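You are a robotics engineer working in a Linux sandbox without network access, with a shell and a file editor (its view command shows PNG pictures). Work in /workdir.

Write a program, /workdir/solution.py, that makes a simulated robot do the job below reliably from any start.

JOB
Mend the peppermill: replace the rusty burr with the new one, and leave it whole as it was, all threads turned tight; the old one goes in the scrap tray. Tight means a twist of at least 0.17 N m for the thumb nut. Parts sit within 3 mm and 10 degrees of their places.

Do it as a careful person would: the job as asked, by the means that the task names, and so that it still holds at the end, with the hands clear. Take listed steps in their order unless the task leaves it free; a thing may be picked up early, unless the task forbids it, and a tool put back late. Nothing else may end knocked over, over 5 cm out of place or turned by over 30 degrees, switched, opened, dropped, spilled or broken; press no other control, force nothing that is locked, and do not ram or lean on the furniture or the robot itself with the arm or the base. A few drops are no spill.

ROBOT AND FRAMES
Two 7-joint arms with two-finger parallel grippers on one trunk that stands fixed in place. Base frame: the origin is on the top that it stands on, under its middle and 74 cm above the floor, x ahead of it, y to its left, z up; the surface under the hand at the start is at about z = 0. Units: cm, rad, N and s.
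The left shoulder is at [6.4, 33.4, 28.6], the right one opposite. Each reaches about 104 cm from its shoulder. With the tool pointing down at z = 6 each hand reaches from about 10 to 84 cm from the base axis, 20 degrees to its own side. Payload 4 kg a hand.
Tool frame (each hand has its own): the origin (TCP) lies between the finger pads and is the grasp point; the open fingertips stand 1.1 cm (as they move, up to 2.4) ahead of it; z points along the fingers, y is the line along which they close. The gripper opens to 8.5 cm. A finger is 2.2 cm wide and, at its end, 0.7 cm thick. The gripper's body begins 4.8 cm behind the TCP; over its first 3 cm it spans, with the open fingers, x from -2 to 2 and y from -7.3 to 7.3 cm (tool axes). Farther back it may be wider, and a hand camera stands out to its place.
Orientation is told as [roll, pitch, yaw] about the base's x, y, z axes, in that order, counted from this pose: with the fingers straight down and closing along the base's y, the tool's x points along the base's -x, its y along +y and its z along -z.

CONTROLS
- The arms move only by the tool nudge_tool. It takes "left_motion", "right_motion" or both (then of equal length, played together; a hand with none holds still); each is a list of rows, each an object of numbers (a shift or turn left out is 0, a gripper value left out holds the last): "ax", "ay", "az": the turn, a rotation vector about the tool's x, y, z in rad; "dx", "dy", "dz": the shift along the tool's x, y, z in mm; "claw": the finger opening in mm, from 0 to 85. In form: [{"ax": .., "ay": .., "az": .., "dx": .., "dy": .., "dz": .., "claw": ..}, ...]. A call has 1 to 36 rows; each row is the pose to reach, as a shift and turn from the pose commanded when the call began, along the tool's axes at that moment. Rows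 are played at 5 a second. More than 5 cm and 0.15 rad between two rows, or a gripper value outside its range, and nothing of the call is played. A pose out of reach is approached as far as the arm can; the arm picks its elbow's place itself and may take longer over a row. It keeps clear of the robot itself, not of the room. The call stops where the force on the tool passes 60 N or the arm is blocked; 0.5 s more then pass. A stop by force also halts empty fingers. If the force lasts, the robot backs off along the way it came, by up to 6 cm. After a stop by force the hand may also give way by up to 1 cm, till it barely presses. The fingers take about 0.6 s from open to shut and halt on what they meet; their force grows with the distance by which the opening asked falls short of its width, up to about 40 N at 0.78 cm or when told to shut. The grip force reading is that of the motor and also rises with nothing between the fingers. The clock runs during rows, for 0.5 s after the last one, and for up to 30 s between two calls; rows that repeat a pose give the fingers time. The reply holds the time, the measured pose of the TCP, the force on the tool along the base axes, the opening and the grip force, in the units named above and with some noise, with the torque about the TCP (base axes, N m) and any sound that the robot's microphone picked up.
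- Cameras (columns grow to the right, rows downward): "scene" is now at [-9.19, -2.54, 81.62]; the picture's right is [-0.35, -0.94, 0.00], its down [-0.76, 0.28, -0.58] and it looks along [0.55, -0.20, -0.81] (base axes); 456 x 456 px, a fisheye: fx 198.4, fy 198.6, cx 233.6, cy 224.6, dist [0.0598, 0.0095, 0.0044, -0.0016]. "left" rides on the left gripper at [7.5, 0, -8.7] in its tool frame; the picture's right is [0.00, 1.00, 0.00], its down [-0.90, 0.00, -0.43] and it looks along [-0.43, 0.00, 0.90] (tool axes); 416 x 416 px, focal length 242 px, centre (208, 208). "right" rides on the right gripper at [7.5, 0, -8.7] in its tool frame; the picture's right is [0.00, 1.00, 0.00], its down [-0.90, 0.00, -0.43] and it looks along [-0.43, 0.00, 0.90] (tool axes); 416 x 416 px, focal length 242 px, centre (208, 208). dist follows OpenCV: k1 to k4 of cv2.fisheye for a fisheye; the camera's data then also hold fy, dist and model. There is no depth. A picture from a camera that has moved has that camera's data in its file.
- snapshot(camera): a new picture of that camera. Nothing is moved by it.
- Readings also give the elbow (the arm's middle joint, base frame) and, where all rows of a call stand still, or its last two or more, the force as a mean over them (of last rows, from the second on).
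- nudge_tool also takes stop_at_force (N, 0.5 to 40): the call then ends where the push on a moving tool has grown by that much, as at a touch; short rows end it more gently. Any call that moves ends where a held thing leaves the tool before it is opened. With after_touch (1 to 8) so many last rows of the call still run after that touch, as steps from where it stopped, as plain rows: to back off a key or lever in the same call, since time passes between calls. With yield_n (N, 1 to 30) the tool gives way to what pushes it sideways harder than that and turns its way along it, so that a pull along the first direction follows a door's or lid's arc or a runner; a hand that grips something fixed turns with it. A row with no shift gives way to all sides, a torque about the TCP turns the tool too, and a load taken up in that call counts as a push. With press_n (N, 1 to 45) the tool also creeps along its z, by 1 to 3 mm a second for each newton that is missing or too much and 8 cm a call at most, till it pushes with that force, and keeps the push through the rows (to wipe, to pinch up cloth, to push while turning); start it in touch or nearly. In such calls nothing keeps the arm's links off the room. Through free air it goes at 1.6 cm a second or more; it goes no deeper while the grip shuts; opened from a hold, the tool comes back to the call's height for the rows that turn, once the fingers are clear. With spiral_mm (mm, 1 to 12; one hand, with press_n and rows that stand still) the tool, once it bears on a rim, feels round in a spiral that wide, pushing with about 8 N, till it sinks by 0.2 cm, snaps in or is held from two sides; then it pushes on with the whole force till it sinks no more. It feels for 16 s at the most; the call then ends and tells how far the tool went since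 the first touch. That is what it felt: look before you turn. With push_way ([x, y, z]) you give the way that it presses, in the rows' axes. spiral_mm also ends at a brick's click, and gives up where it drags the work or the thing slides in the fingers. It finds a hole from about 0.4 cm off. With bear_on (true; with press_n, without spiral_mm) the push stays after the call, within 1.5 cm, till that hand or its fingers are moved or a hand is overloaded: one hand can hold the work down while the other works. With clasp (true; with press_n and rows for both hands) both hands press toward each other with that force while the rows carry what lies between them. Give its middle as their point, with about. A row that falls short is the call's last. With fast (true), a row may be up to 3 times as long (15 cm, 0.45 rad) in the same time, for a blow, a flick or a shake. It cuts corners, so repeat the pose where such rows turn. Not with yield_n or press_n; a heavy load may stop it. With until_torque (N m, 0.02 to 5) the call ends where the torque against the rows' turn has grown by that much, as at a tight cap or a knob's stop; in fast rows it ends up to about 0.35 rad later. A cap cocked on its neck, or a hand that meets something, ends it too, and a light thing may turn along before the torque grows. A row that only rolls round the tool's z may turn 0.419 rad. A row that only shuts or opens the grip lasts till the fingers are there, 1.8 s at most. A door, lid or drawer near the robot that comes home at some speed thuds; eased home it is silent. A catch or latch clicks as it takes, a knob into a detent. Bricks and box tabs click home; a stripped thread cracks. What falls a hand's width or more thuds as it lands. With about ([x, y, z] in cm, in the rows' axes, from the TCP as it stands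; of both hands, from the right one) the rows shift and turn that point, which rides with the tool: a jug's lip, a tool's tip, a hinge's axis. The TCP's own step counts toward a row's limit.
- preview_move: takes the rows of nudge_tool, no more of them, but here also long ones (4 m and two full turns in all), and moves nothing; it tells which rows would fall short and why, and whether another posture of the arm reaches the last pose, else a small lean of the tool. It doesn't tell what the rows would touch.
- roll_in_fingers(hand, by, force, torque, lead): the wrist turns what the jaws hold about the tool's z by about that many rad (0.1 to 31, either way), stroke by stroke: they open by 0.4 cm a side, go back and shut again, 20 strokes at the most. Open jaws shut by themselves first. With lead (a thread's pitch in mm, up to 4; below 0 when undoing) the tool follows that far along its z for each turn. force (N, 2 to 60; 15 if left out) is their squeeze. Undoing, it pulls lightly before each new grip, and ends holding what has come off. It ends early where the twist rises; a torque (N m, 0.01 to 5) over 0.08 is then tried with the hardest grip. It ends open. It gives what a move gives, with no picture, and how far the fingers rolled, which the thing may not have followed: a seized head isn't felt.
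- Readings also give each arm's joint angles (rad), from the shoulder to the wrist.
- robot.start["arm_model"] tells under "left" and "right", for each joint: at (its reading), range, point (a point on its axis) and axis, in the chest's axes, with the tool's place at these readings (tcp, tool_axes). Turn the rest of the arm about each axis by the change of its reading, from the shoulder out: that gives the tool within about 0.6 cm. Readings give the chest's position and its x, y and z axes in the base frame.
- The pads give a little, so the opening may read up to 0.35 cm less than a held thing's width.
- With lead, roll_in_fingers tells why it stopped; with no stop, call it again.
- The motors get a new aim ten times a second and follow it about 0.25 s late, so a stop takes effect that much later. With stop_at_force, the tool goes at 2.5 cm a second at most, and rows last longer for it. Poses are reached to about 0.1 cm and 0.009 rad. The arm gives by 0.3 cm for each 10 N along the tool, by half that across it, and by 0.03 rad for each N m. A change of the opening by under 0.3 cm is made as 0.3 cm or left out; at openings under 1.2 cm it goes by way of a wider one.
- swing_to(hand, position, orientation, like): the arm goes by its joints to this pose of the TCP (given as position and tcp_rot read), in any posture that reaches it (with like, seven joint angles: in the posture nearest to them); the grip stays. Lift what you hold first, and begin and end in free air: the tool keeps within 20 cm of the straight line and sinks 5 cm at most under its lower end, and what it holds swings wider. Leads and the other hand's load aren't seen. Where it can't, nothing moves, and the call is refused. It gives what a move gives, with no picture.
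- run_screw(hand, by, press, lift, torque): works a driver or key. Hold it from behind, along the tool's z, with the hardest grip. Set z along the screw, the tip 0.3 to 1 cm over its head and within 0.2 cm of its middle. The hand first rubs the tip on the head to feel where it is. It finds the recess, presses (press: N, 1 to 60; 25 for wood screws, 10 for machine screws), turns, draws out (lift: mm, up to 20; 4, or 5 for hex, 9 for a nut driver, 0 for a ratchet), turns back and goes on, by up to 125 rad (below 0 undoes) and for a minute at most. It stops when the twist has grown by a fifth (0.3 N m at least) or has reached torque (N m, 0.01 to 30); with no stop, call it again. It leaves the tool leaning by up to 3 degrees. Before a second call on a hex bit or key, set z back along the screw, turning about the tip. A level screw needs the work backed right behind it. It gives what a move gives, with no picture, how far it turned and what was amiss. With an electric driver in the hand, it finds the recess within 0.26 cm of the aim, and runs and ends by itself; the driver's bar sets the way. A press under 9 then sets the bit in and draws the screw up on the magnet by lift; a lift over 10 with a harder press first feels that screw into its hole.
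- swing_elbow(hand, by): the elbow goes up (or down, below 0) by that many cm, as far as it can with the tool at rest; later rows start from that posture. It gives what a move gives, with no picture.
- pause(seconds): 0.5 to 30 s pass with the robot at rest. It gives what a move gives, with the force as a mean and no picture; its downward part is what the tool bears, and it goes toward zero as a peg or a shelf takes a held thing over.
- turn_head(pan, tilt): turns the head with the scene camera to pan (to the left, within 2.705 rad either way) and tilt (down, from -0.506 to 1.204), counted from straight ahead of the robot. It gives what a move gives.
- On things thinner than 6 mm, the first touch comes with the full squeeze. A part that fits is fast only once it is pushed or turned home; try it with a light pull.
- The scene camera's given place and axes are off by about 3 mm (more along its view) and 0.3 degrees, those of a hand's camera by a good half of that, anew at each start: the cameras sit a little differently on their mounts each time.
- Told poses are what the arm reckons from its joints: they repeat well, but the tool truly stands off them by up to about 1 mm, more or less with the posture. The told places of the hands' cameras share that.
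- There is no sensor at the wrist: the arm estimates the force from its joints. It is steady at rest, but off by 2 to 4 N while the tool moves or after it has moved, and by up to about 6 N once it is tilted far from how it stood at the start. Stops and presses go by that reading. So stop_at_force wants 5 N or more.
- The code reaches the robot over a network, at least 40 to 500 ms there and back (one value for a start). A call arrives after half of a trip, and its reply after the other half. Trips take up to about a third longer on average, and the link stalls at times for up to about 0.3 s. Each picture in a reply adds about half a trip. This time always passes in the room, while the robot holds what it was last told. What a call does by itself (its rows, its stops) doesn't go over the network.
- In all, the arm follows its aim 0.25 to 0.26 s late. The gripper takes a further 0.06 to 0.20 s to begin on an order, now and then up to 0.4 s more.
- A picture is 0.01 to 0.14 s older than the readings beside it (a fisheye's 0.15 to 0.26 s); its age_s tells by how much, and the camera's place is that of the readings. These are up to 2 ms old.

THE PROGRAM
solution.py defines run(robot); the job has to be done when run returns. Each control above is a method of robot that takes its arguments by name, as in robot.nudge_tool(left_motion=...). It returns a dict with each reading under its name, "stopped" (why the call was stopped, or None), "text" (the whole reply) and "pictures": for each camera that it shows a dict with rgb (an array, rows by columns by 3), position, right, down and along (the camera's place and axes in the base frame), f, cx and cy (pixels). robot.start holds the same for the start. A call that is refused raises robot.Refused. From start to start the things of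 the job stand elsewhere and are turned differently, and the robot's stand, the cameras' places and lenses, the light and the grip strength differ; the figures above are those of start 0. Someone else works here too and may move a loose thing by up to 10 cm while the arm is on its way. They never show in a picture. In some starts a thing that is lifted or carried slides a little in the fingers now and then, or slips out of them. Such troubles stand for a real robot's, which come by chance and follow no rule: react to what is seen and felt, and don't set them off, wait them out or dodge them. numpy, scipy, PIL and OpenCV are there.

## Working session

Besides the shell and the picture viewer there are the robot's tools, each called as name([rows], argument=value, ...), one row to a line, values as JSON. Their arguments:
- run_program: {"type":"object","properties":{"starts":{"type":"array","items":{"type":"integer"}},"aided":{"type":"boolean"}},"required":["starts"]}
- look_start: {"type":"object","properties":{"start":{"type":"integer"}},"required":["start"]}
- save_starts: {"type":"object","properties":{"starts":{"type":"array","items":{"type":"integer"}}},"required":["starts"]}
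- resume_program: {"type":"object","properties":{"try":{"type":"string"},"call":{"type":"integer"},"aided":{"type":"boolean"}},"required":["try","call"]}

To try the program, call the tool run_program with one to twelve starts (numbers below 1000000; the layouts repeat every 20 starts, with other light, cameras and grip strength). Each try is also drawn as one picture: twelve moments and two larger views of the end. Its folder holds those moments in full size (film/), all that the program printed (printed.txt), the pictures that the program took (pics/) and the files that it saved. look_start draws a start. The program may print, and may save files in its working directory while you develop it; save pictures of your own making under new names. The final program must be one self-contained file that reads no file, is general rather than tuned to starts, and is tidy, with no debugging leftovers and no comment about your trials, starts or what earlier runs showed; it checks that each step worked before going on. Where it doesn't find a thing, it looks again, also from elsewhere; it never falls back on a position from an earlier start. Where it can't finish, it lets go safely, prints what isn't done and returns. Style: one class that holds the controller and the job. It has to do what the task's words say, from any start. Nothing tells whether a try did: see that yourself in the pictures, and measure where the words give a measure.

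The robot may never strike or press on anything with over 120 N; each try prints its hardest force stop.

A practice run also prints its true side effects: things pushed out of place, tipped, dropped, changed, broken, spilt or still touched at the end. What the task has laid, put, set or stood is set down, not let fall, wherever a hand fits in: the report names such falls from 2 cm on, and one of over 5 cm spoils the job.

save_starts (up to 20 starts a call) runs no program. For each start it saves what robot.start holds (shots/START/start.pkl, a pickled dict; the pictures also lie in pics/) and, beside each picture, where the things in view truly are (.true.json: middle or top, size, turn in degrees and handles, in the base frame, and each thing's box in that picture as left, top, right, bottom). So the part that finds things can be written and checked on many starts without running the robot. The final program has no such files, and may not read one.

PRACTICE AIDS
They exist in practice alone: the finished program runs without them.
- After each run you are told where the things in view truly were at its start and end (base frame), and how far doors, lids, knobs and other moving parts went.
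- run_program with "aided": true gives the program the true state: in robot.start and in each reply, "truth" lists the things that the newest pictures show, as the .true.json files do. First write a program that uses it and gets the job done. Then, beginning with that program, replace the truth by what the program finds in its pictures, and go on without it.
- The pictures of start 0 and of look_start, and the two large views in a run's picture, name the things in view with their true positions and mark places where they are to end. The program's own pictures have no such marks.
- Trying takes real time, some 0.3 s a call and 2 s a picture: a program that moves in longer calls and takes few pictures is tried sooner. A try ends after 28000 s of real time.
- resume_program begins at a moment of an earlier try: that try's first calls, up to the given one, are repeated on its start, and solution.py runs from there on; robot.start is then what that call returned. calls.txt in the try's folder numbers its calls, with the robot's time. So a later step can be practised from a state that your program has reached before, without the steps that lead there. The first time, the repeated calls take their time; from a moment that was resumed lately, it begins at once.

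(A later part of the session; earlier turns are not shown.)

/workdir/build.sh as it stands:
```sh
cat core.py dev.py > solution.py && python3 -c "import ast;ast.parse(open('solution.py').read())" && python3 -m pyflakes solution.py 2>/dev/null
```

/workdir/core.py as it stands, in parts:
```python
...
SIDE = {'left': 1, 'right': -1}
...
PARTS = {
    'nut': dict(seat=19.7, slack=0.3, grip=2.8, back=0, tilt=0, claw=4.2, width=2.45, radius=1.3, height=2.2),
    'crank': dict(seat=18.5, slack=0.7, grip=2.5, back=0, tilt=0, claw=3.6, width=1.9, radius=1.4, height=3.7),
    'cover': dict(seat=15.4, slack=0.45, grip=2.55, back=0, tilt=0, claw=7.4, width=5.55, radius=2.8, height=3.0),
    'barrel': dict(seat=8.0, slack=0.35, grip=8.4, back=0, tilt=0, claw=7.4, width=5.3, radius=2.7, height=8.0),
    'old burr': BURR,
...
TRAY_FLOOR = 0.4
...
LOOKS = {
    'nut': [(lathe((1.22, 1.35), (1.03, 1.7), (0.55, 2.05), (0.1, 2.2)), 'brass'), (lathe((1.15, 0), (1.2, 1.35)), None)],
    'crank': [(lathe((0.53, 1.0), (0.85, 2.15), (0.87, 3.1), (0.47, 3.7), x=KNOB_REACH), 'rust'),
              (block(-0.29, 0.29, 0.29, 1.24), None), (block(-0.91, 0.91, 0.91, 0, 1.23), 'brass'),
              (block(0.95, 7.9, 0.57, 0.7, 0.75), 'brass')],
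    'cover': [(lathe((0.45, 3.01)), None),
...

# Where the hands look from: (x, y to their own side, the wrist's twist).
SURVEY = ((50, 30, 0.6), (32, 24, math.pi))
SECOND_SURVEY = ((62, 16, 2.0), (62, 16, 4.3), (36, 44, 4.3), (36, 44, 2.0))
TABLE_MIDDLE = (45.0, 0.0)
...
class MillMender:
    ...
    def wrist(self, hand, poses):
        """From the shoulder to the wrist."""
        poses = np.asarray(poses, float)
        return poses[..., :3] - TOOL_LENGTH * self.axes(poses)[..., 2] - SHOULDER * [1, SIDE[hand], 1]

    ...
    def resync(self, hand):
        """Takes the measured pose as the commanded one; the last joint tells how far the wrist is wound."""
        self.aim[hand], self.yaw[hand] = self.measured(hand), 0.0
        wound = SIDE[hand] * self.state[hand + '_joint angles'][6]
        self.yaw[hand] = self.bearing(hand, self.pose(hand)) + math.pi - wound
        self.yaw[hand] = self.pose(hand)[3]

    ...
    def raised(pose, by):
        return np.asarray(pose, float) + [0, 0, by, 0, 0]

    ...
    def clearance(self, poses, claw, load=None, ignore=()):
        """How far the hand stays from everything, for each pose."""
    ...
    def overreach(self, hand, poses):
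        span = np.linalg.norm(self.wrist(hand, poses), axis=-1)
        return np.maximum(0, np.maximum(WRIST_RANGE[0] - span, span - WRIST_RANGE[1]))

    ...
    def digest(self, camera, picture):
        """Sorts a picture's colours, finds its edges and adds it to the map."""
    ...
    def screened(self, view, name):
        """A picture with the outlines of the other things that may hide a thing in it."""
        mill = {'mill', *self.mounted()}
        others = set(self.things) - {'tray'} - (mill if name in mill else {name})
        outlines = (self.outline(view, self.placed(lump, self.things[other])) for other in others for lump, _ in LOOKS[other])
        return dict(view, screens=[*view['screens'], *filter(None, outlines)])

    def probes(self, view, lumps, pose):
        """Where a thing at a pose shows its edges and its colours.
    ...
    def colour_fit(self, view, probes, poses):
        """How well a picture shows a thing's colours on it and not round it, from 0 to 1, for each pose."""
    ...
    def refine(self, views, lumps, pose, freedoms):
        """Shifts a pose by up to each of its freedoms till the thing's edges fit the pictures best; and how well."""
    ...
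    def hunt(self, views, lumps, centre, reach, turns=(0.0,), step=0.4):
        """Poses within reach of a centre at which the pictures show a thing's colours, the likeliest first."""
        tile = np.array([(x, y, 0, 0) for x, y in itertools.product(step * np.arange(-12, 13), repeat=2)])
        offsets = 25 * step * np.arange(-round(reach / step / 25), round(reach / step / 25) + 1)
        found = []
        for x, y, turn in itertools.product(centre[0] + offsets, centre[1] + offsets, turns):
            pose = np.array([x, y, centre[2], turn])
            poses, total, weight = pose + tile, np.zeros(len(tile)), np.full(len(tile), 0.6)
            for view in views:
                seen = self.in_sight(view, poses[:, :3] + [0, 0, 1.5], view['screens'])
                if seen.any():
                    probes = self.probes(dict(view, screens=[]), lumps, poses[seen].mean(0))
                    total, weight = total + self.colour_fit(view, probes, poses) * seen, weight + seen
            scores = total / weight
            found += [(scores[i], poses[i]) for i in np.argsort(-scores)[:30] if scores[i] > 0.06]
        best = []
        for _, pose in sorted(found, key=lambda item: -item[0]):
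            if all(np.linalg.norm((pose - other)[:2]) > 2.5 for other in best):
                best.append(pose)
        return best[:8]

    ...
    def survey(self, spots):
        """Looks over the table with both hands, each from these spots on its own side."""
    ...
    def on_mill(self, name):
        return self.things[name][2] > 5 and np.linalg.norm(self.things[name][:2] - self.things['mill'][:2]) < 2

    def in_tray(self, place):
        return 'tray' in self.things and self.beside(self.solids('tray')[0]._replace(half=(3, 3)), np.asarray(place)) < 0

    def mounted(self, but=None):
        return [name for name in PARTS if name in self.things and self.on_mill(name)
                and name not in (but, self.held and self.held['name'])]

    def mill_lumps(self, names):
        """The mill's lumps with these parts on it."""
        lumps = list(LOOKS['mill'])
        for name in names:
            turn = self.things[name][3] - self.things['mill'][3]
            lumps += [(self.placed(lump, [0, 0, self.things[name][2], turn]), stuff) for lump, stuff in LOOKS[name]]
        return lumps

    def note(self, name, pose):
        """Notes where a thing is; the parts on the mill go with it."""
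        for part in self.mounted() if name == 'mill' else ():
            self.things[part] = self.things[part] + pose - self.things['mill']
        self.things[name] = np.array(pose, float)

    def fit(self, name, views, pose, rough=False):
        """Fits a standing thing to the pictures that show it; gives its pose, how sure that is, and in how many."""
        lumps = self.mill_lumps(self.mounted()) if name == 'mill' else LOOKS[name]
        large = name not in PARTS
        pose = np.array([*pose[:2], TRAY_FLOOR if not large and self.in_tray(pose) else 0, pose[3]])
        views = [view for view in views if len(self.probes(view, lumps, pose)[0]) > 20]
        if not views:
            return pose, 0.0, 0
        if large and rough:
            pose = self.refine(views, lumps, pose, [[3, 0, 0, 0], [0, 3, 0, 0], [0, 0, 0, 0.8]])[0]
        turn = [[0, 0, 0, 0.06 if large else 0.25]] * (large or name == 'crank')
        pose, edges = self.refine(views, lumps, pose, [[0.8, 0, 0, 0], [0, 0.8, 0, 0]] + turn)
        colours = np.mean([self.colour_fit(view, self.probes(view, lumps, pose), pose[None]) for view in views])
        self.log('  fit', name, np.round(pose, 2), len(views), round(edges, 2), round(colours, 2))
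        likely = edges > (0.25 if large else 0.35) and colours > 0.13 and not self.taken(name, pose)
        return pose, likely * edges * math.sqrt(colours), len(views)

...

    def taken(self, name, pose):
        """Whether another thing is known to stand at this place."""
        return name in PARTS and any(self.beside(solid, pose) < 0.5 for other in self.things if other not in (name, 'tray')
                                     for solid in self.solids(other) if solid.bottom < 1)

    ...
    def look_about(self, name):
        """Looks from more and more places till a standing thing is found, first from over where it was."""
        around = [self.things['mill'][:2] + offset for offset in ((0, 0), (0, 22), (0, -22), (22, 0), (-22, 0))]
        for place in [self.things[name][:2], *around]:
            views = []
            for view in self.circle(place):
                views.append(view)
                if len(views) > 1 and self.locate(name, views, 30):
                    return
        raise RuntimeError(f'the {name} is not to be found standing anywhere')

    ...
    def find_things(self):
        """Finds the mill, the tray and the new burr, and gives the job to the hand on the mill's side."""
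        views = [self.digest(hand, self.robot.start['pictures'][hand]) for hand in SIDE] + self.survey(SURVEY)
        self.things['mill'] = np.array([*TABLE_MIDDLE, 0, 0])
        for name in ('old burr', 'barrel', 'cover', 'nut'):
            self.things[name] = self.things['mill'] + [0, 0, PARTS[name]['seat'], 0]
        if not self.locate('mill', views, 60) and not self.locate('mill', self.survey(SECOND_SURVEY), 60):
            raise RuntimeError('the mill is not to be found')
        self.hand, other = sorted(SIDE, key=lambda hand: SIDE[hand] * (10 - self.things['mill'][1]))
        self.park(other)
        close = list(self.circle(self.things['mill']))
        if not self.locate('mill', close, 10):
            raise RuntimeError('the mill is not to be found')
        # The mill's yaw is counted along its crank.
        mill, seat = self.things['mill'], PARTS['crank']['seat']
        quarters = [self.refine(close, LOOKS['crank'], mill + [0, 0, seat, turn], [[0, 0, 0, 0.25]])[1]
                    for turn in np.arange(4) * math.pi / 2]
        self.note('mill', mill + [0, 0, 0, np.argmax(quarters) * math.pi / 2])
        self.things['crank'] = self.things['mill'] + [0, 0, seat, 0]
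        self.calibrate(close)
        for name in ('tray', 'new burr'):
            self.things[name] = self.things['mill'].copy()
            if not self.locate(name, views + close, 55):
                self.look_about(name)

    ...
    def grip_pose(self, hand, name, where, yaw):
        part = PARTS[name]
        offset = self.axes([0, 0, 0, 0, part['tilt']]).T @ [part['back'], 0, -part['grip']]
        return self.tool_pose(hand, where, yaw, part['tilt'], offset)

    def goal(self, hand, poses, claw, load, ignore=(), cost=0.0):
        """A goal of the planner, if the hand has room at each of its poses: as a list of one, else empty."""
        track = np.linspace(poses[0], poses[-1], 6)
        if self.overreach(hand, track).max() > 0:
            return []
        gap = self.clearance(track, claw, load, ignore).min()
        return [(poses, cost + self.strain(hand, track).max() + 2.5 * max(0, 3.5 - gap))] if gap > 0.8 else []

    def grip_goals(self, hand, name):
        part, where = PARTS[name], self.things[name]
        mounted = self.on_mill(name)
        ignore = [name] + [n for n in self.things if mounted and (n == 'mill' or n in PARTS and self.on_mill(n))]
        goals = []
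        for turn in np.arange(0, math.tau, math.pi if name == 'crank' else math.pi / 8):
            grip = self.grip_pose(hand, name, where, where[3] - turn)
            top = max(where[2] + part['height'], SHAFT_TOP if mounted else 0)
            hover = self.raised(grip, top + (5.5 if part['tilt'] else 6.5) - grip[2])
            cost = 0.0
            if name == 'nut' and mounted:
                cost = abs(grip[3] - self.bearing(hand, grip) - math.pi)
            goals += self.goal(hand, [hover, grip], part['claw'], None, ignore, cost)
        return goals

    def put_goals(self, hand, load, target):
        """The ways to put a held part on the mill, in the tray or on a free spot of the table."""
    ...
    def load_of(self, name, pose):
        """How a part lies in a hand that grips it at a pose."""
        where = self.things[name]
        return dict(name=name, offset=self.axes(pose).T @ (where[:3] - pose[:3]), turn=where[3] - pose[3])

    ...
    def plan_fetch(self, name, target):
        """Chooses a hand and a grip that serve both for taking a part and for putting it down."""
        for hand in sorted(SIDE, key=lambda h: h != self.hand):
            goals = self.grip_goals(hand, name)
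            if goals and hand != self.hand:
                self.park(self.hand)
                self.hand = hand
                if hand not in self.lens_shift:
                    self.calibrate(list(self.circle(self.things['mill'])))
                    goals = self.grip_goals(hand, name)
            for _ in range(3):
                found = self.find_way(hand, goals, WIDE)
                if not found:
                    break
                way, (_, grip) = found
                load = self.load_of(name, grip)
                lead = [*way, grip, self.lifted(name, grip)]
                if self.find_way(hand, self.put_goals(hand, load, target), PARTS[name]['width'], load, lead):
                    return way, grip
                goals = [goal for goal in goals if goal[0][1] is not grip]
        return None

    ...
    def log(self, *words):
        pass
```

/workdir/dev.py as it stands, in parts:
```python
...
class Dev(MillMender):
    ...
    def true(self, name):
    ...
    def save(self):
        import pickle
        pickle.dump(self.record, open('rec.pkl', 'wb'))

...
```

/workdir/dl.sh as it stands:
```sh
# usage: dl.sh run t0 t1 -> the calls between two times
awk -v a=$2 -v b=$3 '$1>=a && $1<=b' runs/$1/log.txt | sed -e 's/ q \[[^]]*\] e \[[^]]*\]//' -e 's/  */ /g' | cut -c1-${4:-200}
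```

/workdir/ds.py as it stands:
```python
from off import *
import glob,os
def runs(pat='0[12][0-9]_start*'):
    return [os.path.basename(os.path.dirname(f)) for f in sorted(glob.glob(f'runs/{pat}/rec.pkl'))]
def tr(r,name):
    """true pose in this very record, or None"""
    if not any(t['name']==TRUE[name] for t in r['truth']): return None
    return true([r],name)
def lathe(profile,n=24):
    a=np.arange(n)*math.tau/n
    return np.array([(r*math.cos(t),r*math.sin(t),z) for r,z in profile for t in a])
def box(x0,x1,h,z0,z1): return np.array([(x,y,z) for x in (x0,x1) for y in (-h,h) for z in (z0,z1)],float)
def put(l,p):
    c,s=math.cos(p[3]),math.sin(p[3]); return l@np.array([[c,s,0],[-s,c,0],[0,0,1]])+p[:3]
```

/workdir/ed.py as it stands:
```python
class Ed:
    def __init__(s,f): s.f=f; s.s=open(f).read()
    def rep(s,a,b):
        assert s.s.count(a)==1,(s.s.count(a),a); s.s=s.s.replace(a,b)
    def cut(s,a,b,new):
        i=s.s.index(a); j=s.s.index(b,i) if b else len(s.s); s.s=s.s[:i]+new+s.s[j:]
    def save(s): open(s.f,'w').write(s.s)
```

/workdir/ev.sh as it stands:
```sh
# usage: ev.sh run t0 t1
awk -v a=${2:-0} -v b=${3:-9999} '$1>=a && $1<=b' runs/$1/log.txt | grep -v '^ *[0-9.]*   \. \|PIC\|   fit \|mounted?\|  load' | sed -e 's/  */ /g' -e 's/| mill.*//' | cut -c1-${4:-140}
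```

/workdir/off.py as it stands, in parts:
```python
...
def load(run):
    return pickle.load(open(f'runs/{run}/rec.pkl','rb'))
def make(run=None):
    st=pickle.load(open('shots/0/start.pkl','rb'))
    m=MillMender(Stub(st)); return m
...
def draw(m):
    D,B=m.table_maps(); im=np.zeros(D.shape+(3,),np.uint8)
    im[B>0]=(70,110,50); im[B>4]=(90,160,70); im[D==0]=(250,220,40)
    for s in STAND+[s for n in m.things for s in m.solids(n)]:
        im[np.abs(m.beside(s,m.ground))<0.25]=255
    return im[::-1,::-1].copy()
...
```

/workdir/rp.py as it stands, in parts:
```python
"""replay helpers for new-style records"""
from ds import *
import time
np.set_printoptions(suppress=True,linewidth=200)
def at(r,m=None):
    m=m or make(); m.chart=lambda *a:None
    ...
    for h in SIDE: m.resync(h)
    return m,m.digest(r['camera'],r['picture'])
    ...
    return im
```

View /workdir/v/a.png

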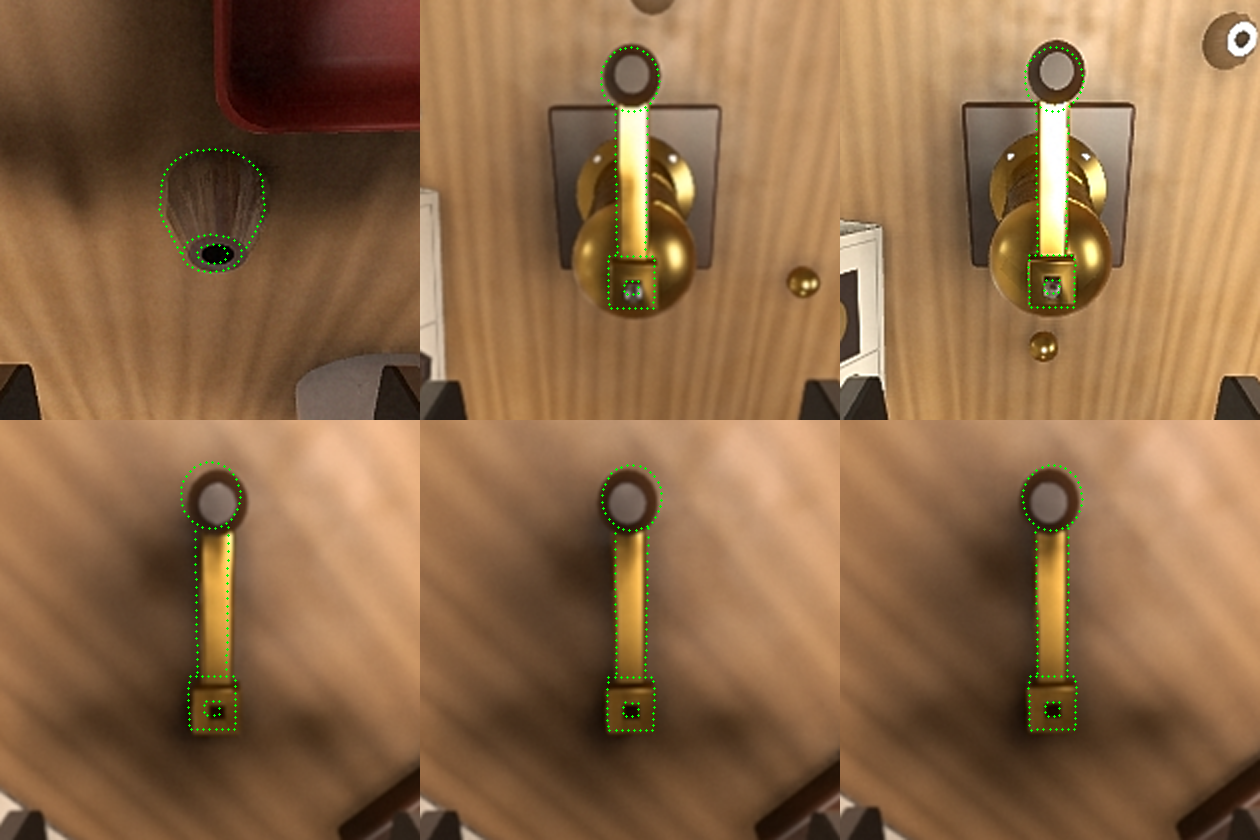

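```bash
cd /workdir && sh ev.sh 027_start307 0 330 | grep -v 'OVER\|MOUNT' | cut -c1-120; cat >> rp.py <<'EOF'
def full(run,upto=None):
    """state and map as at a record"""
    recs=load(run); m=make(); m.log=lambda *a:None
    for r in recs[:upto]:
        m.state=r['state']; m.lens_shift=dict(r['lens']); m.things={k:v.copy() for k,v in r['things'].items()}; m.held=r['held'] and dict(r['held']); m.hand=r['hand']
        for h in SIDE: m.resync(h)
        v=m.digest(r['camera'],r['picture'])
    m.maps=None
    return m,v,recs
EOF
cat > q3.py <<'EOF'
from rp import *
m,v,recs=full('027_start307')
print({k:np.round(p,1) for k,p in m.things.items()})
for h in SIDE:
    G=m.grip_goals(h,'crank'); print(h,[(np.round(g[0][1],1),round(g[1],1)) for g in G])
    for turn in (0,math.pi):
        g=m.grip_pose(h,'crank',m.things['crank'],m.things['crank'][3]-turn); tr_=np.linspace(m.raised(g,7.7),g,6)
        print('  ',np.round(g,1),m.overreach(h,tr_).round(1),m.clearance(tr_,3.6,None,['crank']).round(1), np.linalg.norm(m.wrist(h,tr_),axis=1).round(1))
        load_=m.load_of('crank',g); print('   put',[(np.round(x[0][1],1),round(x[1],1)) for x in m.put_goals(h,load_,'mill')])
Image.fromarray(cv2.resize(draw(m),None,fx=2,fy=2,interpolation=cv2.INTER_NEAREST)).save('v/a.png')
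EOF
python3 q3.py
```

```text
 47.4 CAL [14.13 5.08 -0. -0.22 0.38] [269.9 269.7 269.3 269.9] 0.11
 47.4 FOUND mill [14.13 5.08 0. 4.71] err [ 0.13 0.08 0. -0.31] tilt 0
 47.4 FOUND tray [ 5.39 -18.74 0. 4.63] err [-0.21 -0.34 0. 0.29] tilt 0
 47.4 FOUND new burr [12.71 -7.5 0. 4.71] err [0.01 0. 0. 0. ] tilt 0
 47.4 TRANSFER nut table
 58.7 SPOT nut True [14.15 5.06 19.7 4.71] err [ 0.15 0.06 0. -0. ] tilt 0 
 181.5 SPOT nut True [-3.19 12.19 0. 3.3 ] err [ 0.11 0.09 0. -0. ] tilt 0 
 181.5 TRANSFER crank table
 181.5 refused [16. 21.6 6.5 1.6 0. ] right hand would fall short: row 7 (row 7: joint 6, 7 at its end (1 is at the shou
 181.5 refused [16. 21.6 6.5 1.6 0. ] right hand would fall short: row 7, 8 (row 7: joint 6, 7 at its end (1 is at the s
 181.5 refused [16. 21.6 6.5 1.6 0. ] right hand would fall short: row 7, 8 (row 7: joint 6, 7 at its end (1 is at the s
 193.6 SPOT crank True [14.21 5.11 18.5 4.73] err [0.11 0.03 0. 0.83] tilt 5 
 221.1 SPOT crank True [16.2 21.6 0. 7.85] err [0.1 0.12 0. 0. ] tilt 0 
 221.1 TRANSFER cover table
 225.4 SPOT cover True [14.21 5.09 15.4 4.72] err [0.11 0.09 0. 0. ] tilt 0 
 253.0 SPOT cover True [22.01 -8.51 0. 5.49] err [ 0.01 0.09 0. -0. ] tilt 0 
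 253.0 TRANSFER barrel table
 258.4 SPOT barrel True [14.23 5.09 8. 4.72] err [0.13 0.09 0. 0. ] tilt 0 
 284.8 SPOT barrel True [ 4.05 15.72 0. 4.32] err [ 0.15 0.12 0. -0. ] tilt 0 
 284.8 TRANSFER old burr tray
 288.7 SPOT old burr True [14.26 5.07 8.7 4.7 ] err [ 0.16 0.07 0. -0. ] tilt 0 
 321.8 SPOT old burr True [ 5.32 -18.59 0.4 3.52] err [ 0.22 0.11 0. -0. ] tilt 0 
 321.8 TRANSFER new burr mill
 326.6 SPOT new burr True [12.94 -7.39 0. 4.71] err [0.24 0.11 0. 0. ] tilt 0 
{'mill': array([14.2,  5.1,  0. ,  4.7]), 'old burr': array([  5.3, -18.6,   0.4,   3.5]), 'barrel': array([14.2,  5.1,  8. ,  4.7]), 'cover': array([14.3,  5. , 15.4,  4.7]), 'nut': array([-3.2, 12.2,  0. ,  3.3]), 'crank': array([16.2, 21.6,  0. ,  7.9]), 'tray': array([  5.6, -18.5,   0. ,   4.6]), 'new burr': array([14.2,  5.1,  8.7,  4.7])}
left []
   [16.2 21.6  2.5  1.6  0. ] [6.2 7.1 8.  8.7 9.4 9.9] [0.8 0.8 0.8 0.8 0.8 0.8] [19.8 18.9 18.  17.3 16.6 16.1]
   put [(array([14.2,  5.1, 21. ,  4.7,  0. ]), np.float64(4.5))]
   [16.2 21.6  2.5  4.7  0. ] [6.2 7.1 8.  8.7 9.4 9.9] [0.8 0.8 0.8 0.8 0.8 0.8] [19.8 18.9 18.  17.3 16.6 16.1]
   put [(array([14.2,  5.1, 21. ,  1.6,  0. ]), np.float64(0.0))]
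right []
   [16.2 21.6  2.5  1.6  0. ] [0. 0. 0. 0. 0. 0.] [0.8 0.8 0.8 0.8 0.8 0.8] [57.  56.6 56.4 56.1 55.9 55.8]
   put [(array([14.2,  5.1, 21. ,  4.7,  0. ]), np.float64(0.0))]
   [16.2 21.6  2.5  4.7  0. ] [0. 0. 0. 0. 0. 0.] [0.8 0.8 0.8 0.8 0.8 0.8] [57.  56.6 56.4 56.1 55.9 55.8]
   put [(array([14.2,  5.1, 21. ,  1.6,  0. ]), np.float64(5.0))]
```

View /workdir/v/a.png

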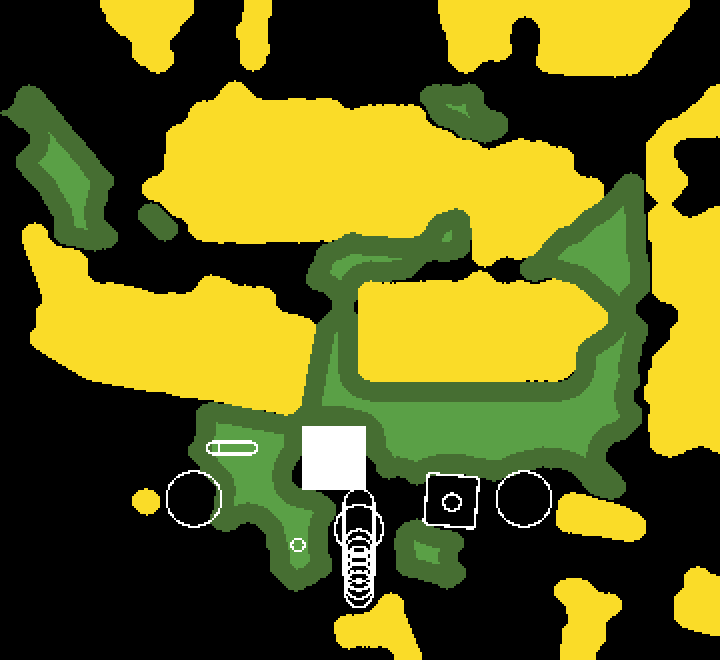

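```bash
cd /workdir && cat > q4.py <<'EOF'
from rp import *
from collections import defaultdict
S=defaultdict(list); rng=np.random.default_rng(0)
for run in runs('02[47]_*'):
    recs=load(run)
    for i,r in enumerate(recs):
        w=r['tag'].split()
        if w[0] not in('spot','over') or i%1: continue
        n=' '.join(w[1:]) if w[0]=='spot' else w[1]
        if n=='table' or (w[0]=='spot' and r['held']): continue
        m,v=at(r)
        if n in PARTS and m.on_mill(n): n='mill'
        t=true(recs[:i+1],n); out=[]
        m.log=lambda *a:out.append(a)
        sv=m.screened(v,n); m.fit(n,[sv],m.things[n])
        if out and np.linalg.norm((t-m.things[n])[:2])<0.8: S[n].append(out[-1][4:6])
        # displaced prior: what a thing that was moved by 1.5..6 cm would give
        a=rng.uniform(0,7); d=rng.uniform(1.5,6); out.clear(); m.fit(n,[sv],t+[d*math.cos(a),d*math.sin(a),0,0])
        if out and np.linalg.norm((t-out[-1][2])[:2])>0.5: S[n+' off'].append(out[-1][4:6])
for k in sorted(S):
    a=np.array(S[k]); 
    print('%-14s %3d'%(k,len(a)),'edges',np.sort(a[:,0])[-6:] if 'off' in k else np.sort(a[:,0])[:6],'col',a[np.argsort(a[:,0])[-6:],1] if 'off' in k else np.sort(a[:,1])[:6])
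EOF
time python3 q4.py
```

```text
barrel          40 edges [0.61 0.61 0.62 0.62 0.63 0.63] col [0.69999999 0.69999999 0.76999998 0.79000002 0.80000001 0.81      ]
barrel off      40 edges [0.12 0.13 0.13 0.17 0.18 0.24] col [0.11       0.22       0.11       0.11       0.38       0.44999999]
cover           40 edges [0.64 0.64 0.64 0.64 0.64 0.64] col [0.75999999 0.86000001 0.87       0.87       0.88       0.88      ]
cover off       39 edges [0.15 0.15 0.16 0.19 0.2  0.21] col [0.30000001 0.31999999 0.31999999 0.36000001 0.56       0.44      ]
crank           41 edges [0.52 0.52 0.55 0.56 0.56 0.57] col [0.1        0.11       0.12       0.13       0.14       0.15000001]
crank off       39 edges [0.27 0.28 0.3  0.32 0.36 0.42] col [0.06       0.15000001 0.07       0.31999999 0.37       0.37      ]
mill           314 edges [0.45 0.46 0.48 0.48 0.49 0.49] col [0.   0.08 0.11 0.13 0.14 0.14]
mill off       303 edges [0.28 0.29 0.31 0.31 0.33 0.49] col [0.17       0.13       0.34       0.43000001 0.23       0.34      ]
new burr        27 edges [0.42 0.42 0.43 0.43 0.44 0.45] col [0.   0.01 0.01 0.01 0.02 0.02]
new burr off    27 edges [0.08 0.09 0.09 0.09 0.1  0.12] col [0.   0.   0.   0.   0.01 0.  ]
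nut             39 edges [0.54 0.55 0.56 0.57 0.59 0.59] col [0.72000003 0.81999999 0.82999998 0.86000001 0.88       0.88999999]
nut off         38 edges [0.09 0.1  0.1  0.12 0.14 0.2 ] col [0.         0.         0.         0.         0.52999997 0.52999997]
old burr        20 edges [0.56 0.61 0.61 0.61 0.62 0.62] col [0.62       0.66000003 0.66000003 0.72000003 0.73000002 0.75      ]
old burr off    20 edges [0.16 0.17 0.18 0.18 0.21 0.31] col [0.15000001 0.08       0.         0.72000003 0.05       0.82999998]
tray            20 edges [0.52 0.54 0.56 0.57 0.57 0.59] col [0.54000002 0.56999999 0.61000001 0.62       0.63999999 0.70999998]
tray off        18 edges [0.24 0.25 0.3  0.34 0.37 0.54] col [0.54000002 0.40000001 0.38999999 0.54000002 0.60000002 0.43000001]
real	0m56.434s
user	0m55.015s
sys	0m2.790s
```

```bash
cd /workdir && cat > e1.py <<'EOF'
from ed import Ed
e=Ed('core.py')
e.cut("    def fit(self, name, views","    def taken(",'''    def lumps(self, name):
        return self.mill_lumps(self.mounted()) if name == 'mill' else LOOKS[name]

    def fit(self, name, views, pose, rough=False):
        """Fits a standing thing to the pictures that show it."""
        lumps, large = self.lumps(name), name not in PARTS
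        pose = np.array([*pose[:2], TRAY_FLOOR if not large and self.in_tray(pose) else 0, pose[3]])
        views = [view for view in views if len(self.probes(view, lumps, pose)[0]) > 20]
        if not views:
            return Fit(pose, 0.0, 0.0, 0)
        if large and rough:
            pose = self.refine(views, lumps, pose, [[3, 0, 0, 0], [0, 3, 0, 0], [0, 0, 0, 0.8]])[0]
        turn = [[0, 0, 0, 0.06 if large else 0.25]] * (large or name == 'crank')
        pose, edges = self.refine(views, lumps, pose, [[0.8, 0, 0, 0], [0, 0.8, 0, 0]] + turn)
        colours = np.mean([self.colour_fit(view, self.probes(view, lumps, pose), pose[None]) for view in views])
        self.log('  fit', name, np.round(pose, 2), len(views), round(edges, 2), round(colours, 2))
        return Fit(pose, 0.0 if self.taken(name, pose) else edges, colours, len(views))

    def track(self, name, view):
        """Finds a standing thing again close to where it was; tells whether it is there."""
        fit = self.fit(name, [self.screened(view, name)], self.things[name])
        found = fit.edges > (0.44 if name == 'crank' else 0.35)
        if found:
            self.note(name, fit.pose)
        return found

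    def locate(self, name, views, place, reach):
        """Finds a standing thing within reach of a place, in two pictures at least; tells whether it did."""
        views = [self.screened(view, name) for view in views]
        turns = np.arange(0, math.tau, 0.3) if name == 'crank' else [self.things[name][3]]
        step, edges, colours = (0.4, 0.38, 0.05) if name in PARTS else (0.8, 0.25, 0.15)
        fits = [self.fit(name, views, pose, rough=True) for pose in self.hunt(views, self.lumps(name), place, reach, turns, step)]
        fits = [fit for fit in fits if fit.views >= 2 and fit.edges > edges and fit.colours > colours]
        if fits:
            self.note(name, max(fits, key=lambda fit: fit.edges ** 2 * fit.colours).pose)
        return bool(fits)

''')
e.rep("pose = np.array([x, y, centre[2], turn])","pose = np.array([x, y, 0, turn])")
e.rep("self.locate(name, views, 30)","self.locate(name, views, place, 20)")
e.rep("""not self.locate('mill', views, 60) and not self.locate('mill', self.survey(SECOND_SURVEY), 60):""",
"""not (self.locate('mill', views, TABLE_MIDDLE, 60) or self.locate('mill', self.survey(SECOND_SURVEY), TABLE_MIDDLE, 60)):""")
e.rep("self.locate('mill', close, 10)","self.locate('mill', close, self.things['mill'], 10)")
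e.rep("self.locate(name, views + close, 55)","self.locate(name, views + close, self.things['mill'], 55)")
e.rep("""# Where the hands look from""","""# How well a thing at a pose matches the edges and the colours of so many pictures.
Fit = namedtuple('Fit', 'pose edges colours views')

# Where the hands look from""")
e.rep("def goal(self, hand, poses, claw, load, ignore=(), cost=0.0):","def goal(self, hand, poses, claw, load, ignore=(), cost=0.0, room=0.8):")
e.rep("if gap > 0.8 else []","if gap > room else []")
e.rep("def grip_goals(self, hand, name):","def grip_goals(self, hand, name, room):")
e.rep("part['claw'], None, ignore, cost)","part['claw'], None, ignore, cost, room)")
e.rep("""        for hand in sorted(SIDE, key=lambda h: h != self.hand):
            goals = self.grip_goals(hand, name)
""","""        for room, hand in itertools.product((0.6, -0.5), sorted(SIDE, key=lambda h: h != self.hand)):
            goals = self.grip_goals(hand, name, room)
""")
e.rep("                    goals = self.grip_goals(hand, name)\n","                    goals = self.grip_goals(hand, name, room)\n")
e.save()
EOF
python3 e1.py; sh build.sh; grep -h 'fit tray\|fit mill' runs/027*/log.txt | awk '$1<60 && $(NF-2)>=2 && $(NF-1)>0.2' | sed -e 's/  */ /g' | awk '{print $3,$(NF-2),$(NF-1),$NF}' | sort -k1,1 -k3,3n | awk '{printf "%s %s %s %s; ", $1,$2,$3,$4} END{print ""}'; sh ev.sh 027_start305 | grep -v 'OVER\|MOUNT\|SPOT' | cut -c1-200
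```

```text
mill 3 0.21 0.0; mill 3 0.29 0.03; mill 4 0.32 0.39; mill 4 0.32 0.39; mill 4 0.32 0.39; mill 4 0.32 0.4; mill 4 0.37 0.4; mill 4 0.37 0.4; mill 4 0.37 0.4; mill 4 0.37 0.4; mill 4 0.38 0.4; mill 4 0.4 0.31; mill 4 0.4 0.31; mill 4 0.4 0.31; mill 4 0.4 0.37; mill 4 0.4 0.38; mill 4 0.4 0.38; mill 4 0.4 0.38; mill 4 0.4 0.52; mill 4 0.4 0.52; mill 4 0.4 0.52; mill 4 0.41 0.32; mill 4 0.41 0.32; mill 4 0.41 0.32; mill 4 0.41 0.32; mill 4 0.41 0.36; mill 4 0.41 0.37; mill 4 0.41 0.37; mill 4 0.41 0.37; mill 4 0.43 0.32; mill 4 0.43 0.33; mill 4 0.43 0.33; mill 4 0.45 0.35; mill 4 0.45 0.35; mill 4 0.45 0.35; mill 4 0.45 0.35; mill 4 0.45 0.53; mill 4 0.45 0.53; mill 4 0.45 0.53; mill 4 0.46 0.3; mill 4 0.46 0.3; mill 4 0.46 0.3; mill 4 0.46 0.3; mill 4 0.46 0.3; mill 4 0.46 0.3; mill 4 0.47 0.33; mill 4 0.48 0.28; mill 4 0.48 0.28; mill 4 0.48 0.28; mill 4 0.48 0.28; mill 4 0.48 0.29; mill 4 0.48 0.3; mill 4 0.48 0.32; mill 4 0.48 0.32; mill 4 0.48 0.32; mill 4 0.48 0.32; mill 4 0.48 0.32; mill 3 0.49 0.34; mill 3 0.49 0.34; mill 3 0.49 0.34; mill 3 0.49 0.34; mill 4 0.49 0.26; mill 4 0.49 0.26; mill 4 0.49 0.26; mill 4 0.49 0.26; mill 4 0.49 0.26; mill 4 0.49 0.26; mill 4 0.49 0.3; mill 4 0.49 0.3; mill 4 0.49 0.3; mill 4 0.49 0.3; mill 4 0.49 0.31; mill 4 0.49 0.42; mill 4 0.49 0.42; mill 4 0.49 0.42; mill 4 0.49 0.42; mill 4 0.49 0.44; mill 4 0.49 0.44; mill 4 0.49 0.44; mill 4 0.49 0.44; mill 4 0.5 0.27; mill 4 0.5 0.27; mill 4 0.5 0.27; mill 4 0.5 0.27; mill 4 0.5 0.27; mill 4 0.5 0.28; mill 4 0.5 0.28; mill 4 0.5 0.28; mill 4 0.5 0.28; mill 4 0.5 0.3; mill 4 0.5 0.31; mill 4 0.5 0.44; mill 4 0.5 0.44; mill 4 0.5 0.44; mill 3 0.52 0.17; mill 3 0.52 0.17; mill 3 0.52 0.17; mill 4 0.53 0.37; mill 4 0.53 0.37; mill 4 0.53 0.37; mill 4 0.53 0.37; mill 3 0.54 0.24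; mill 3 0.54 0.24; mill 3 0.54 0.24; mill 3 0.54 0.24; mill 4 0.55 0.14; mill 4 0.55 0.14; mill 4 0.59 0.22; mill 4 0.59 0.22; tray 5 0.21 0.1; tray 2 0.23 0.22; tray 2 0.24 0.24; tray 2 0.24 0.24; tray 3 0.24 0.28; tray 4 0.25 0.26; tray 4 0.28 0.1; tray 4 0.3 0.03; tray 5 0.31 0.4; tray 7 0.4 0.36; tray 7 0.55 0.48; tray 5 0.56 0.44; tray 6 0.56 0.42; tray 8 0.64 0.51; tray 8 0.64 0.51; tray 4 0.66 0.52; tray 5 0.66 0.57; tray 3 0.67 0.46; tray 4 0.67 0.51; tray 4 0.67 0.51; tray 4 0.67 0.61; tray 5 0.67 0.51; tray 5 0.67 0.51; tray 5 0.67 0.51; tray 6 0.67 0.55; tray 6 0.67 0.55; tray 8 0.67 0.54; tray 8 0.67 0.54; tray 8 0.67 0.54; tray 4 0.68 0.49; tray 4 0.68 0.62; tray 4 0.68 0.62; tray 5 0.68 0.63; tray 5 0.69 0.47; tray 5 0.69 0.48; tray 5 0.69 0.48; tray 5 0.69 0.48; tray 5 0.69 0.48; tray 5 0.69 0.48; tray 5 0.69 0.49; tray 5 0.69 0.51; tray 5 0.69 0.51; tray 5 0.69 0.51; tray 5 0.69 0.52; tray 5 0.69 0.65; tray 8 0.69 0.56; tray 8 0.69 0.56; tray 8 0.69 0.56; tray 4 0.7 0.47; tray 5 0.71 0.48; tray 5 0.71 0.48; tray 5 0.71 0.48; tray 5 0.71 0.48; tray 5 0.71 0.48; tray 5 0.71 0.54; tray 8 0.72 0.49; tray 8 0.72 0.49; tray 4 0.73 0.47; tray 4 0.73 0.47; tray 6 0.73 0.55; tray 6 0.73 0.58; tray 7 0.73 0.59; tray 7 0.73 0.6; tray 7 0.73 0.6; tray 8 0.73 0.55; tray 8 0.74 0.54; 
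 42.7 CAL [ 55.15 -15.92 0.18 0.12 0.25] [-0.2 -0.1 -0.4 -0.3] 0.08
 42.7 FOUND mill [ 55.15 -15.92 0. -0. ] err [ 0.15 0.08 0. -0.25] tilt 0
 42.7 FOUND tray [ 89.49 -12.83 0. -0.5 ] err [0.39 0.07 0. 0.1 ] tilt None
 42.7 FOUND new burr [68.65 -7.88 0. -0. ] err [0.05 0.02 0. 0. ] tilt 0
 42.7 TRANSFER nut table
 184.4 TRANSFER crank table
 210.8 TRANSFER cover table
 238.8 TRANSFER barrel table
 266.9 TRANSFER old burr tray
 301.8 TRANSFER new burr mill
 333.4 TRANSFER barrel mill
 386.8 TRANSFER cover mill
 413.0 TRANSFER crank mill
 443.3 TRANSFER nut mill
```

```bash
cd /workdir && cat > e1.py <<'EOF'
from ed import Ed
e=Ed('core.py')
e.rep("step, edges, colours = (0.4, 0.38, 0.05) if name in PARTS else (0.8, 0.25, 0.15)","step, least = {'mill': (0.8, 0.27), 'tray': (0.8, 0.45)}.get(name, (0.4, 0.38))")
e.rep("fit.edges > edges and fit.colours > colours]","fit.edges > least and fit.colours > 0.06]")
e.save()
EOF
python3 e1.py; sh build.sh; sh dl.sh 027_start305 455 630 150 | grep -v 'PIC\|fit\|load' | sed -e 's/ \[in hand.*//' | sed -n '3,16p;38,60p'; grep -h 'MOUNT' runs/027*/log.txt | awk '{print $3,$4,$5}' | sort | awk '{printf "%s; ",$0} END{print ""}'; grep -h ' load ' runs/027*/log.txt | awk '$NF<0.3' | head -20
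```

```text
 461.5 . nudge r [55.53, -16.03, 25.87] [0.002, -0.002, -1.96] F [0.1, 0.5, 0.4] w 2.48
 461.5 OVER mill True
 463.2 . nudge r [55.49, -16.02, 24.39] [0.003, -0.002, -1.951] F [-1.3, 0.5, 1.2] w 2.48
 464.9 . nudge r {'stop_at_force': 5} [55.48, -16.01, 23.38] [0.002, -0.002, -1.951] F [-0.1, -0.1, 0.6] w 2.48 5 (right hand): TOUCH
 464.9 MOUNT nut 0.28
 468.9 . nudge r [55.16, -16.02, 23.28] [0.002, -0.003, 2.33] F [-0.8, -0.5, 1.2] w 2.48
 470.8 . nudge r {'stop_at_force': 7} [55.22, -16.05, 24.25] [0.0, -0.002, 2.332] F [0.1, 1.1, -0.3] w 2.48
 474.8 . nudge r [55.51, -16.04, 24.27] [0.0, 0.0, -1.957] F [-0.9, -0.3, 0.8] w 2.48
 476.5 . nudge r {'stop_at_force': 5} [55.46, -15.99, 23.35] [0.0, -0.002, -1.957] F [-0.6, -1.2, 1.9] w 2.48 4 (right hand): TOUCH
 487.0 . nudge r {'press_n': 6, 'spiral_mm': 4, 'push_way': [0.0, 0.0, 1.0]} [55.16, -16.12, 23.06] [0.004, -0.018, -1.96] F [-0.7, -1.0, 1.4] w 2.48 
 488.3 . nudge r {'stop_at_force': 5} [55.16, -16.12, 23.06] [0.005, -0.016, -1.96] F [-0.4, -0.6, 1.0] w 2.48 2 (right hand): TOUCH
 488.3 MOUNT nut -0.04
 492.3 . nudge r [55.12, -16.09, 23.04] [-0.005, -0.014, 2.323] F [3.3, 1.8, -1.1] w 2.48
 494.1 . nudge r {'stop_at_force': 7} [55.11, -16.07, 23.05] [-0.005, -0.014, 2.318] F [3.7, 1.6, -1.3] w 2.48 5 (right hand): TOUCH
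 550.6 . nudge r [55.29, -16.06, 22.93] [-0.002, -0.003, -0.408] F [-0.7, -3.2, 0.9] w 2.4
 555.1 . nudge r [55.23, -15.91, 22.79] [0.002, 0.0, 1.075] F [-3.7, -0.8, 0.4] w 2.44
 556.4 . nudge r [55.35, -15.93, 22.79] [0.002, 0.0, 1.075] F [-0.7, 0.0, 0.4] w 3.6
 560.9 . nudge r [55.37, -16.01, 22.81] [0.005, 0.0, -0.405] F [0.6, -1.6, 0.5] w 3.6
 562.2 . nudge r [55.3, -16.06, 22.81] [-0.003, -0.002, -0.408] F [-1.9, -2.8, 1.4] w 2.4
 566.7 . nudge r [55.24, -15.92, 22.7] [0.002, -0.002, 1.081] F [-3.4, 0.3, 0.1] w 2.44
 568.0 . nudge r [55.33, -15.89, 22.7] [0.002, -0.002, 1.079] F [-1.2, 0.3, -0.7] w 3.6
 572.7 . nudge r [55.32, -15.91, 22.74] [0.006, -0.003, -0.41] F [0.1, -0.2, -0.3] w 3.6
 573.9 . nudge r [55.27, -16.04, 22.72] [-0.002, -0.003, -0.406] F [-1.3, -2.9, 1.7] w 2.4
 578.3 . nudge r [55.19, -15.94, 22.6] [0.002, -0.005, 1.073] F [-3.9, -1.6, 1.0] w 2.44
 579.5 . nudge r [55.37, -15.9, 22.65] [0.0, -0.005, 1.073] F [-1.2, 0.8, -0.1] w 3.6
 582.9 . nudge r [55.33, -15.93, 22.67] [0.0, 0.005, -1.611] F [-1.0, -0.2, 0.2] w 3.6
 602.4 . roll_ r {'by': 10.0, 'force': 20.0, 'lead': 1.0, 'torque': 0.33} [55.18, -16.0, 22.6] [-0.002, -0.005, 1.85] F [-0.2, -0.2, 1.1] w 3.76 the t
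 613.8 . roll_ r {'by': 1.0, 'force': 20.0, 'lead': 1.0, 'torque': 0.33} [55.19, -16.03, 22.59] [-0.002, -0.005, 1.77] F [-0.9, 0.0, 1.1] w 3.56 the t
 614.9 . nudge r [55.19, -16.03, 22.59] [-0.002, -0.005, 1.77] F [-0.9, 0.0, 1.1] w 4.16 
 616.2 . nudge r [55.14, -16.01, 26.05] [-0.002, -0.005, 1.77] F [0.4, 0.3, 0.4] w 4.16 
 617.7 . nudge r [55.17, -16.05, 28.97] [-0.004, -0.007, 1.77] F [-0.6, 0.0, 0.7] w 8.53 
 617.7 mounted? nut [19.7 0.36 93.19 84.57]
 617.7 SPOT nut True [ 55.36 -15.87 19.7 -0. ] err [0.16 0.03 0. 0. ] tilt 0 | mill [ 55.36 -15.87 0. -0. ] err [ 0.16 0.03 0. -0.22] tilt 0
 617.7 mounted? crank [18.5 0.47 92.82 59.62]
 617.7 SPOT crank True [ 55.31 -15.87 18.5 -0. ] err [ 0.13 0.03 0. -0.09] tilt 0 | mill [ 55.31 -15.87 0. -0. ] err [ 0.11 0.03 0. -0.22] tilt 0
 619.6 . nudge r [55.17, -16.05, 28.95] [-0.004, -0.007, 1.77] F [-0.5, 0.0, 0.7] w 8.53 
 623.0 . nudge r [29.95, -48.0, 39.96] [0.0, -0.002, 1.573] F [-0.6, -0.9, -0.3] w 8.53 
barrel -0.01 ; barrel -0.03 ; barrel 0.01 ; barrel 0.01 ; barrel 0.01 ; barrel 0.02 ; barrel 0.03 ; barrel 0.03 ; barrel 0.04 ; barrel 0.05 ; barrel 0.05 ; barrel 0.86 ; cover -0.01 ; cover -0.02 ; cover -0.03 ; cover -0.05 ; cover -0.05 ; cover 0.0 ; cover 0.0 ; cover 0.0 ; cover 0.01 ; cover 0.01 ; cover 0.02 ; cover 4.13 ; crank -0.01 ; crank -0.02 ; crank -0.03 ; crank -0.03 ; crank -0.04 ; crank -0.28 ; crank 0.0 ; crank 0.01 ; crank 0.01 ; crank 0.02 ; crank 2.0 ; new burr -0.01; new burr -0.02; new burr -0.02; new burr -0.03; new burr 0.0; new burr 0.0; new burr 0.01; new burr 0.02; new burr 0.02; new burr 0.04; new burr 0.04; new burr 10.77; new burr 11.72; new burr 9.72; new burr 9.79; nut -0.02 ; nut -0.04 ; nut -0.04 ; nut -0.07 ; nut -0.08 ; nut -0.1 ; nut -0.38 ; nut -0.41 ; nut 0.0 ; nut 0.0 ; nut 0.01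 ; nut 0.01 ; nut 0.28 ; 
 172.6   load crank [0.   0.   0.07] 0.26
 356.6   load crank [0.   0.   0.07] 0.27
 168.7   load crank [0.   0.   0.88] 0.18
 652.3   load crank [ 0.    0.   -0.07] 0.27
 674.2   load nut [ 0.    0.   -0.12] 0.23
 461.5   load nut [0.   0.   0.29] 0.15
 171.8   load nut [0. 0. 0.] 0.26
 210.7   load crank [ 0.    0.   -0.07] 0.18
 165.3   load crank [ 0.    0.   -0.29] 0.17
 344.8   load crank [0.   0.   0.28] 0.28
```

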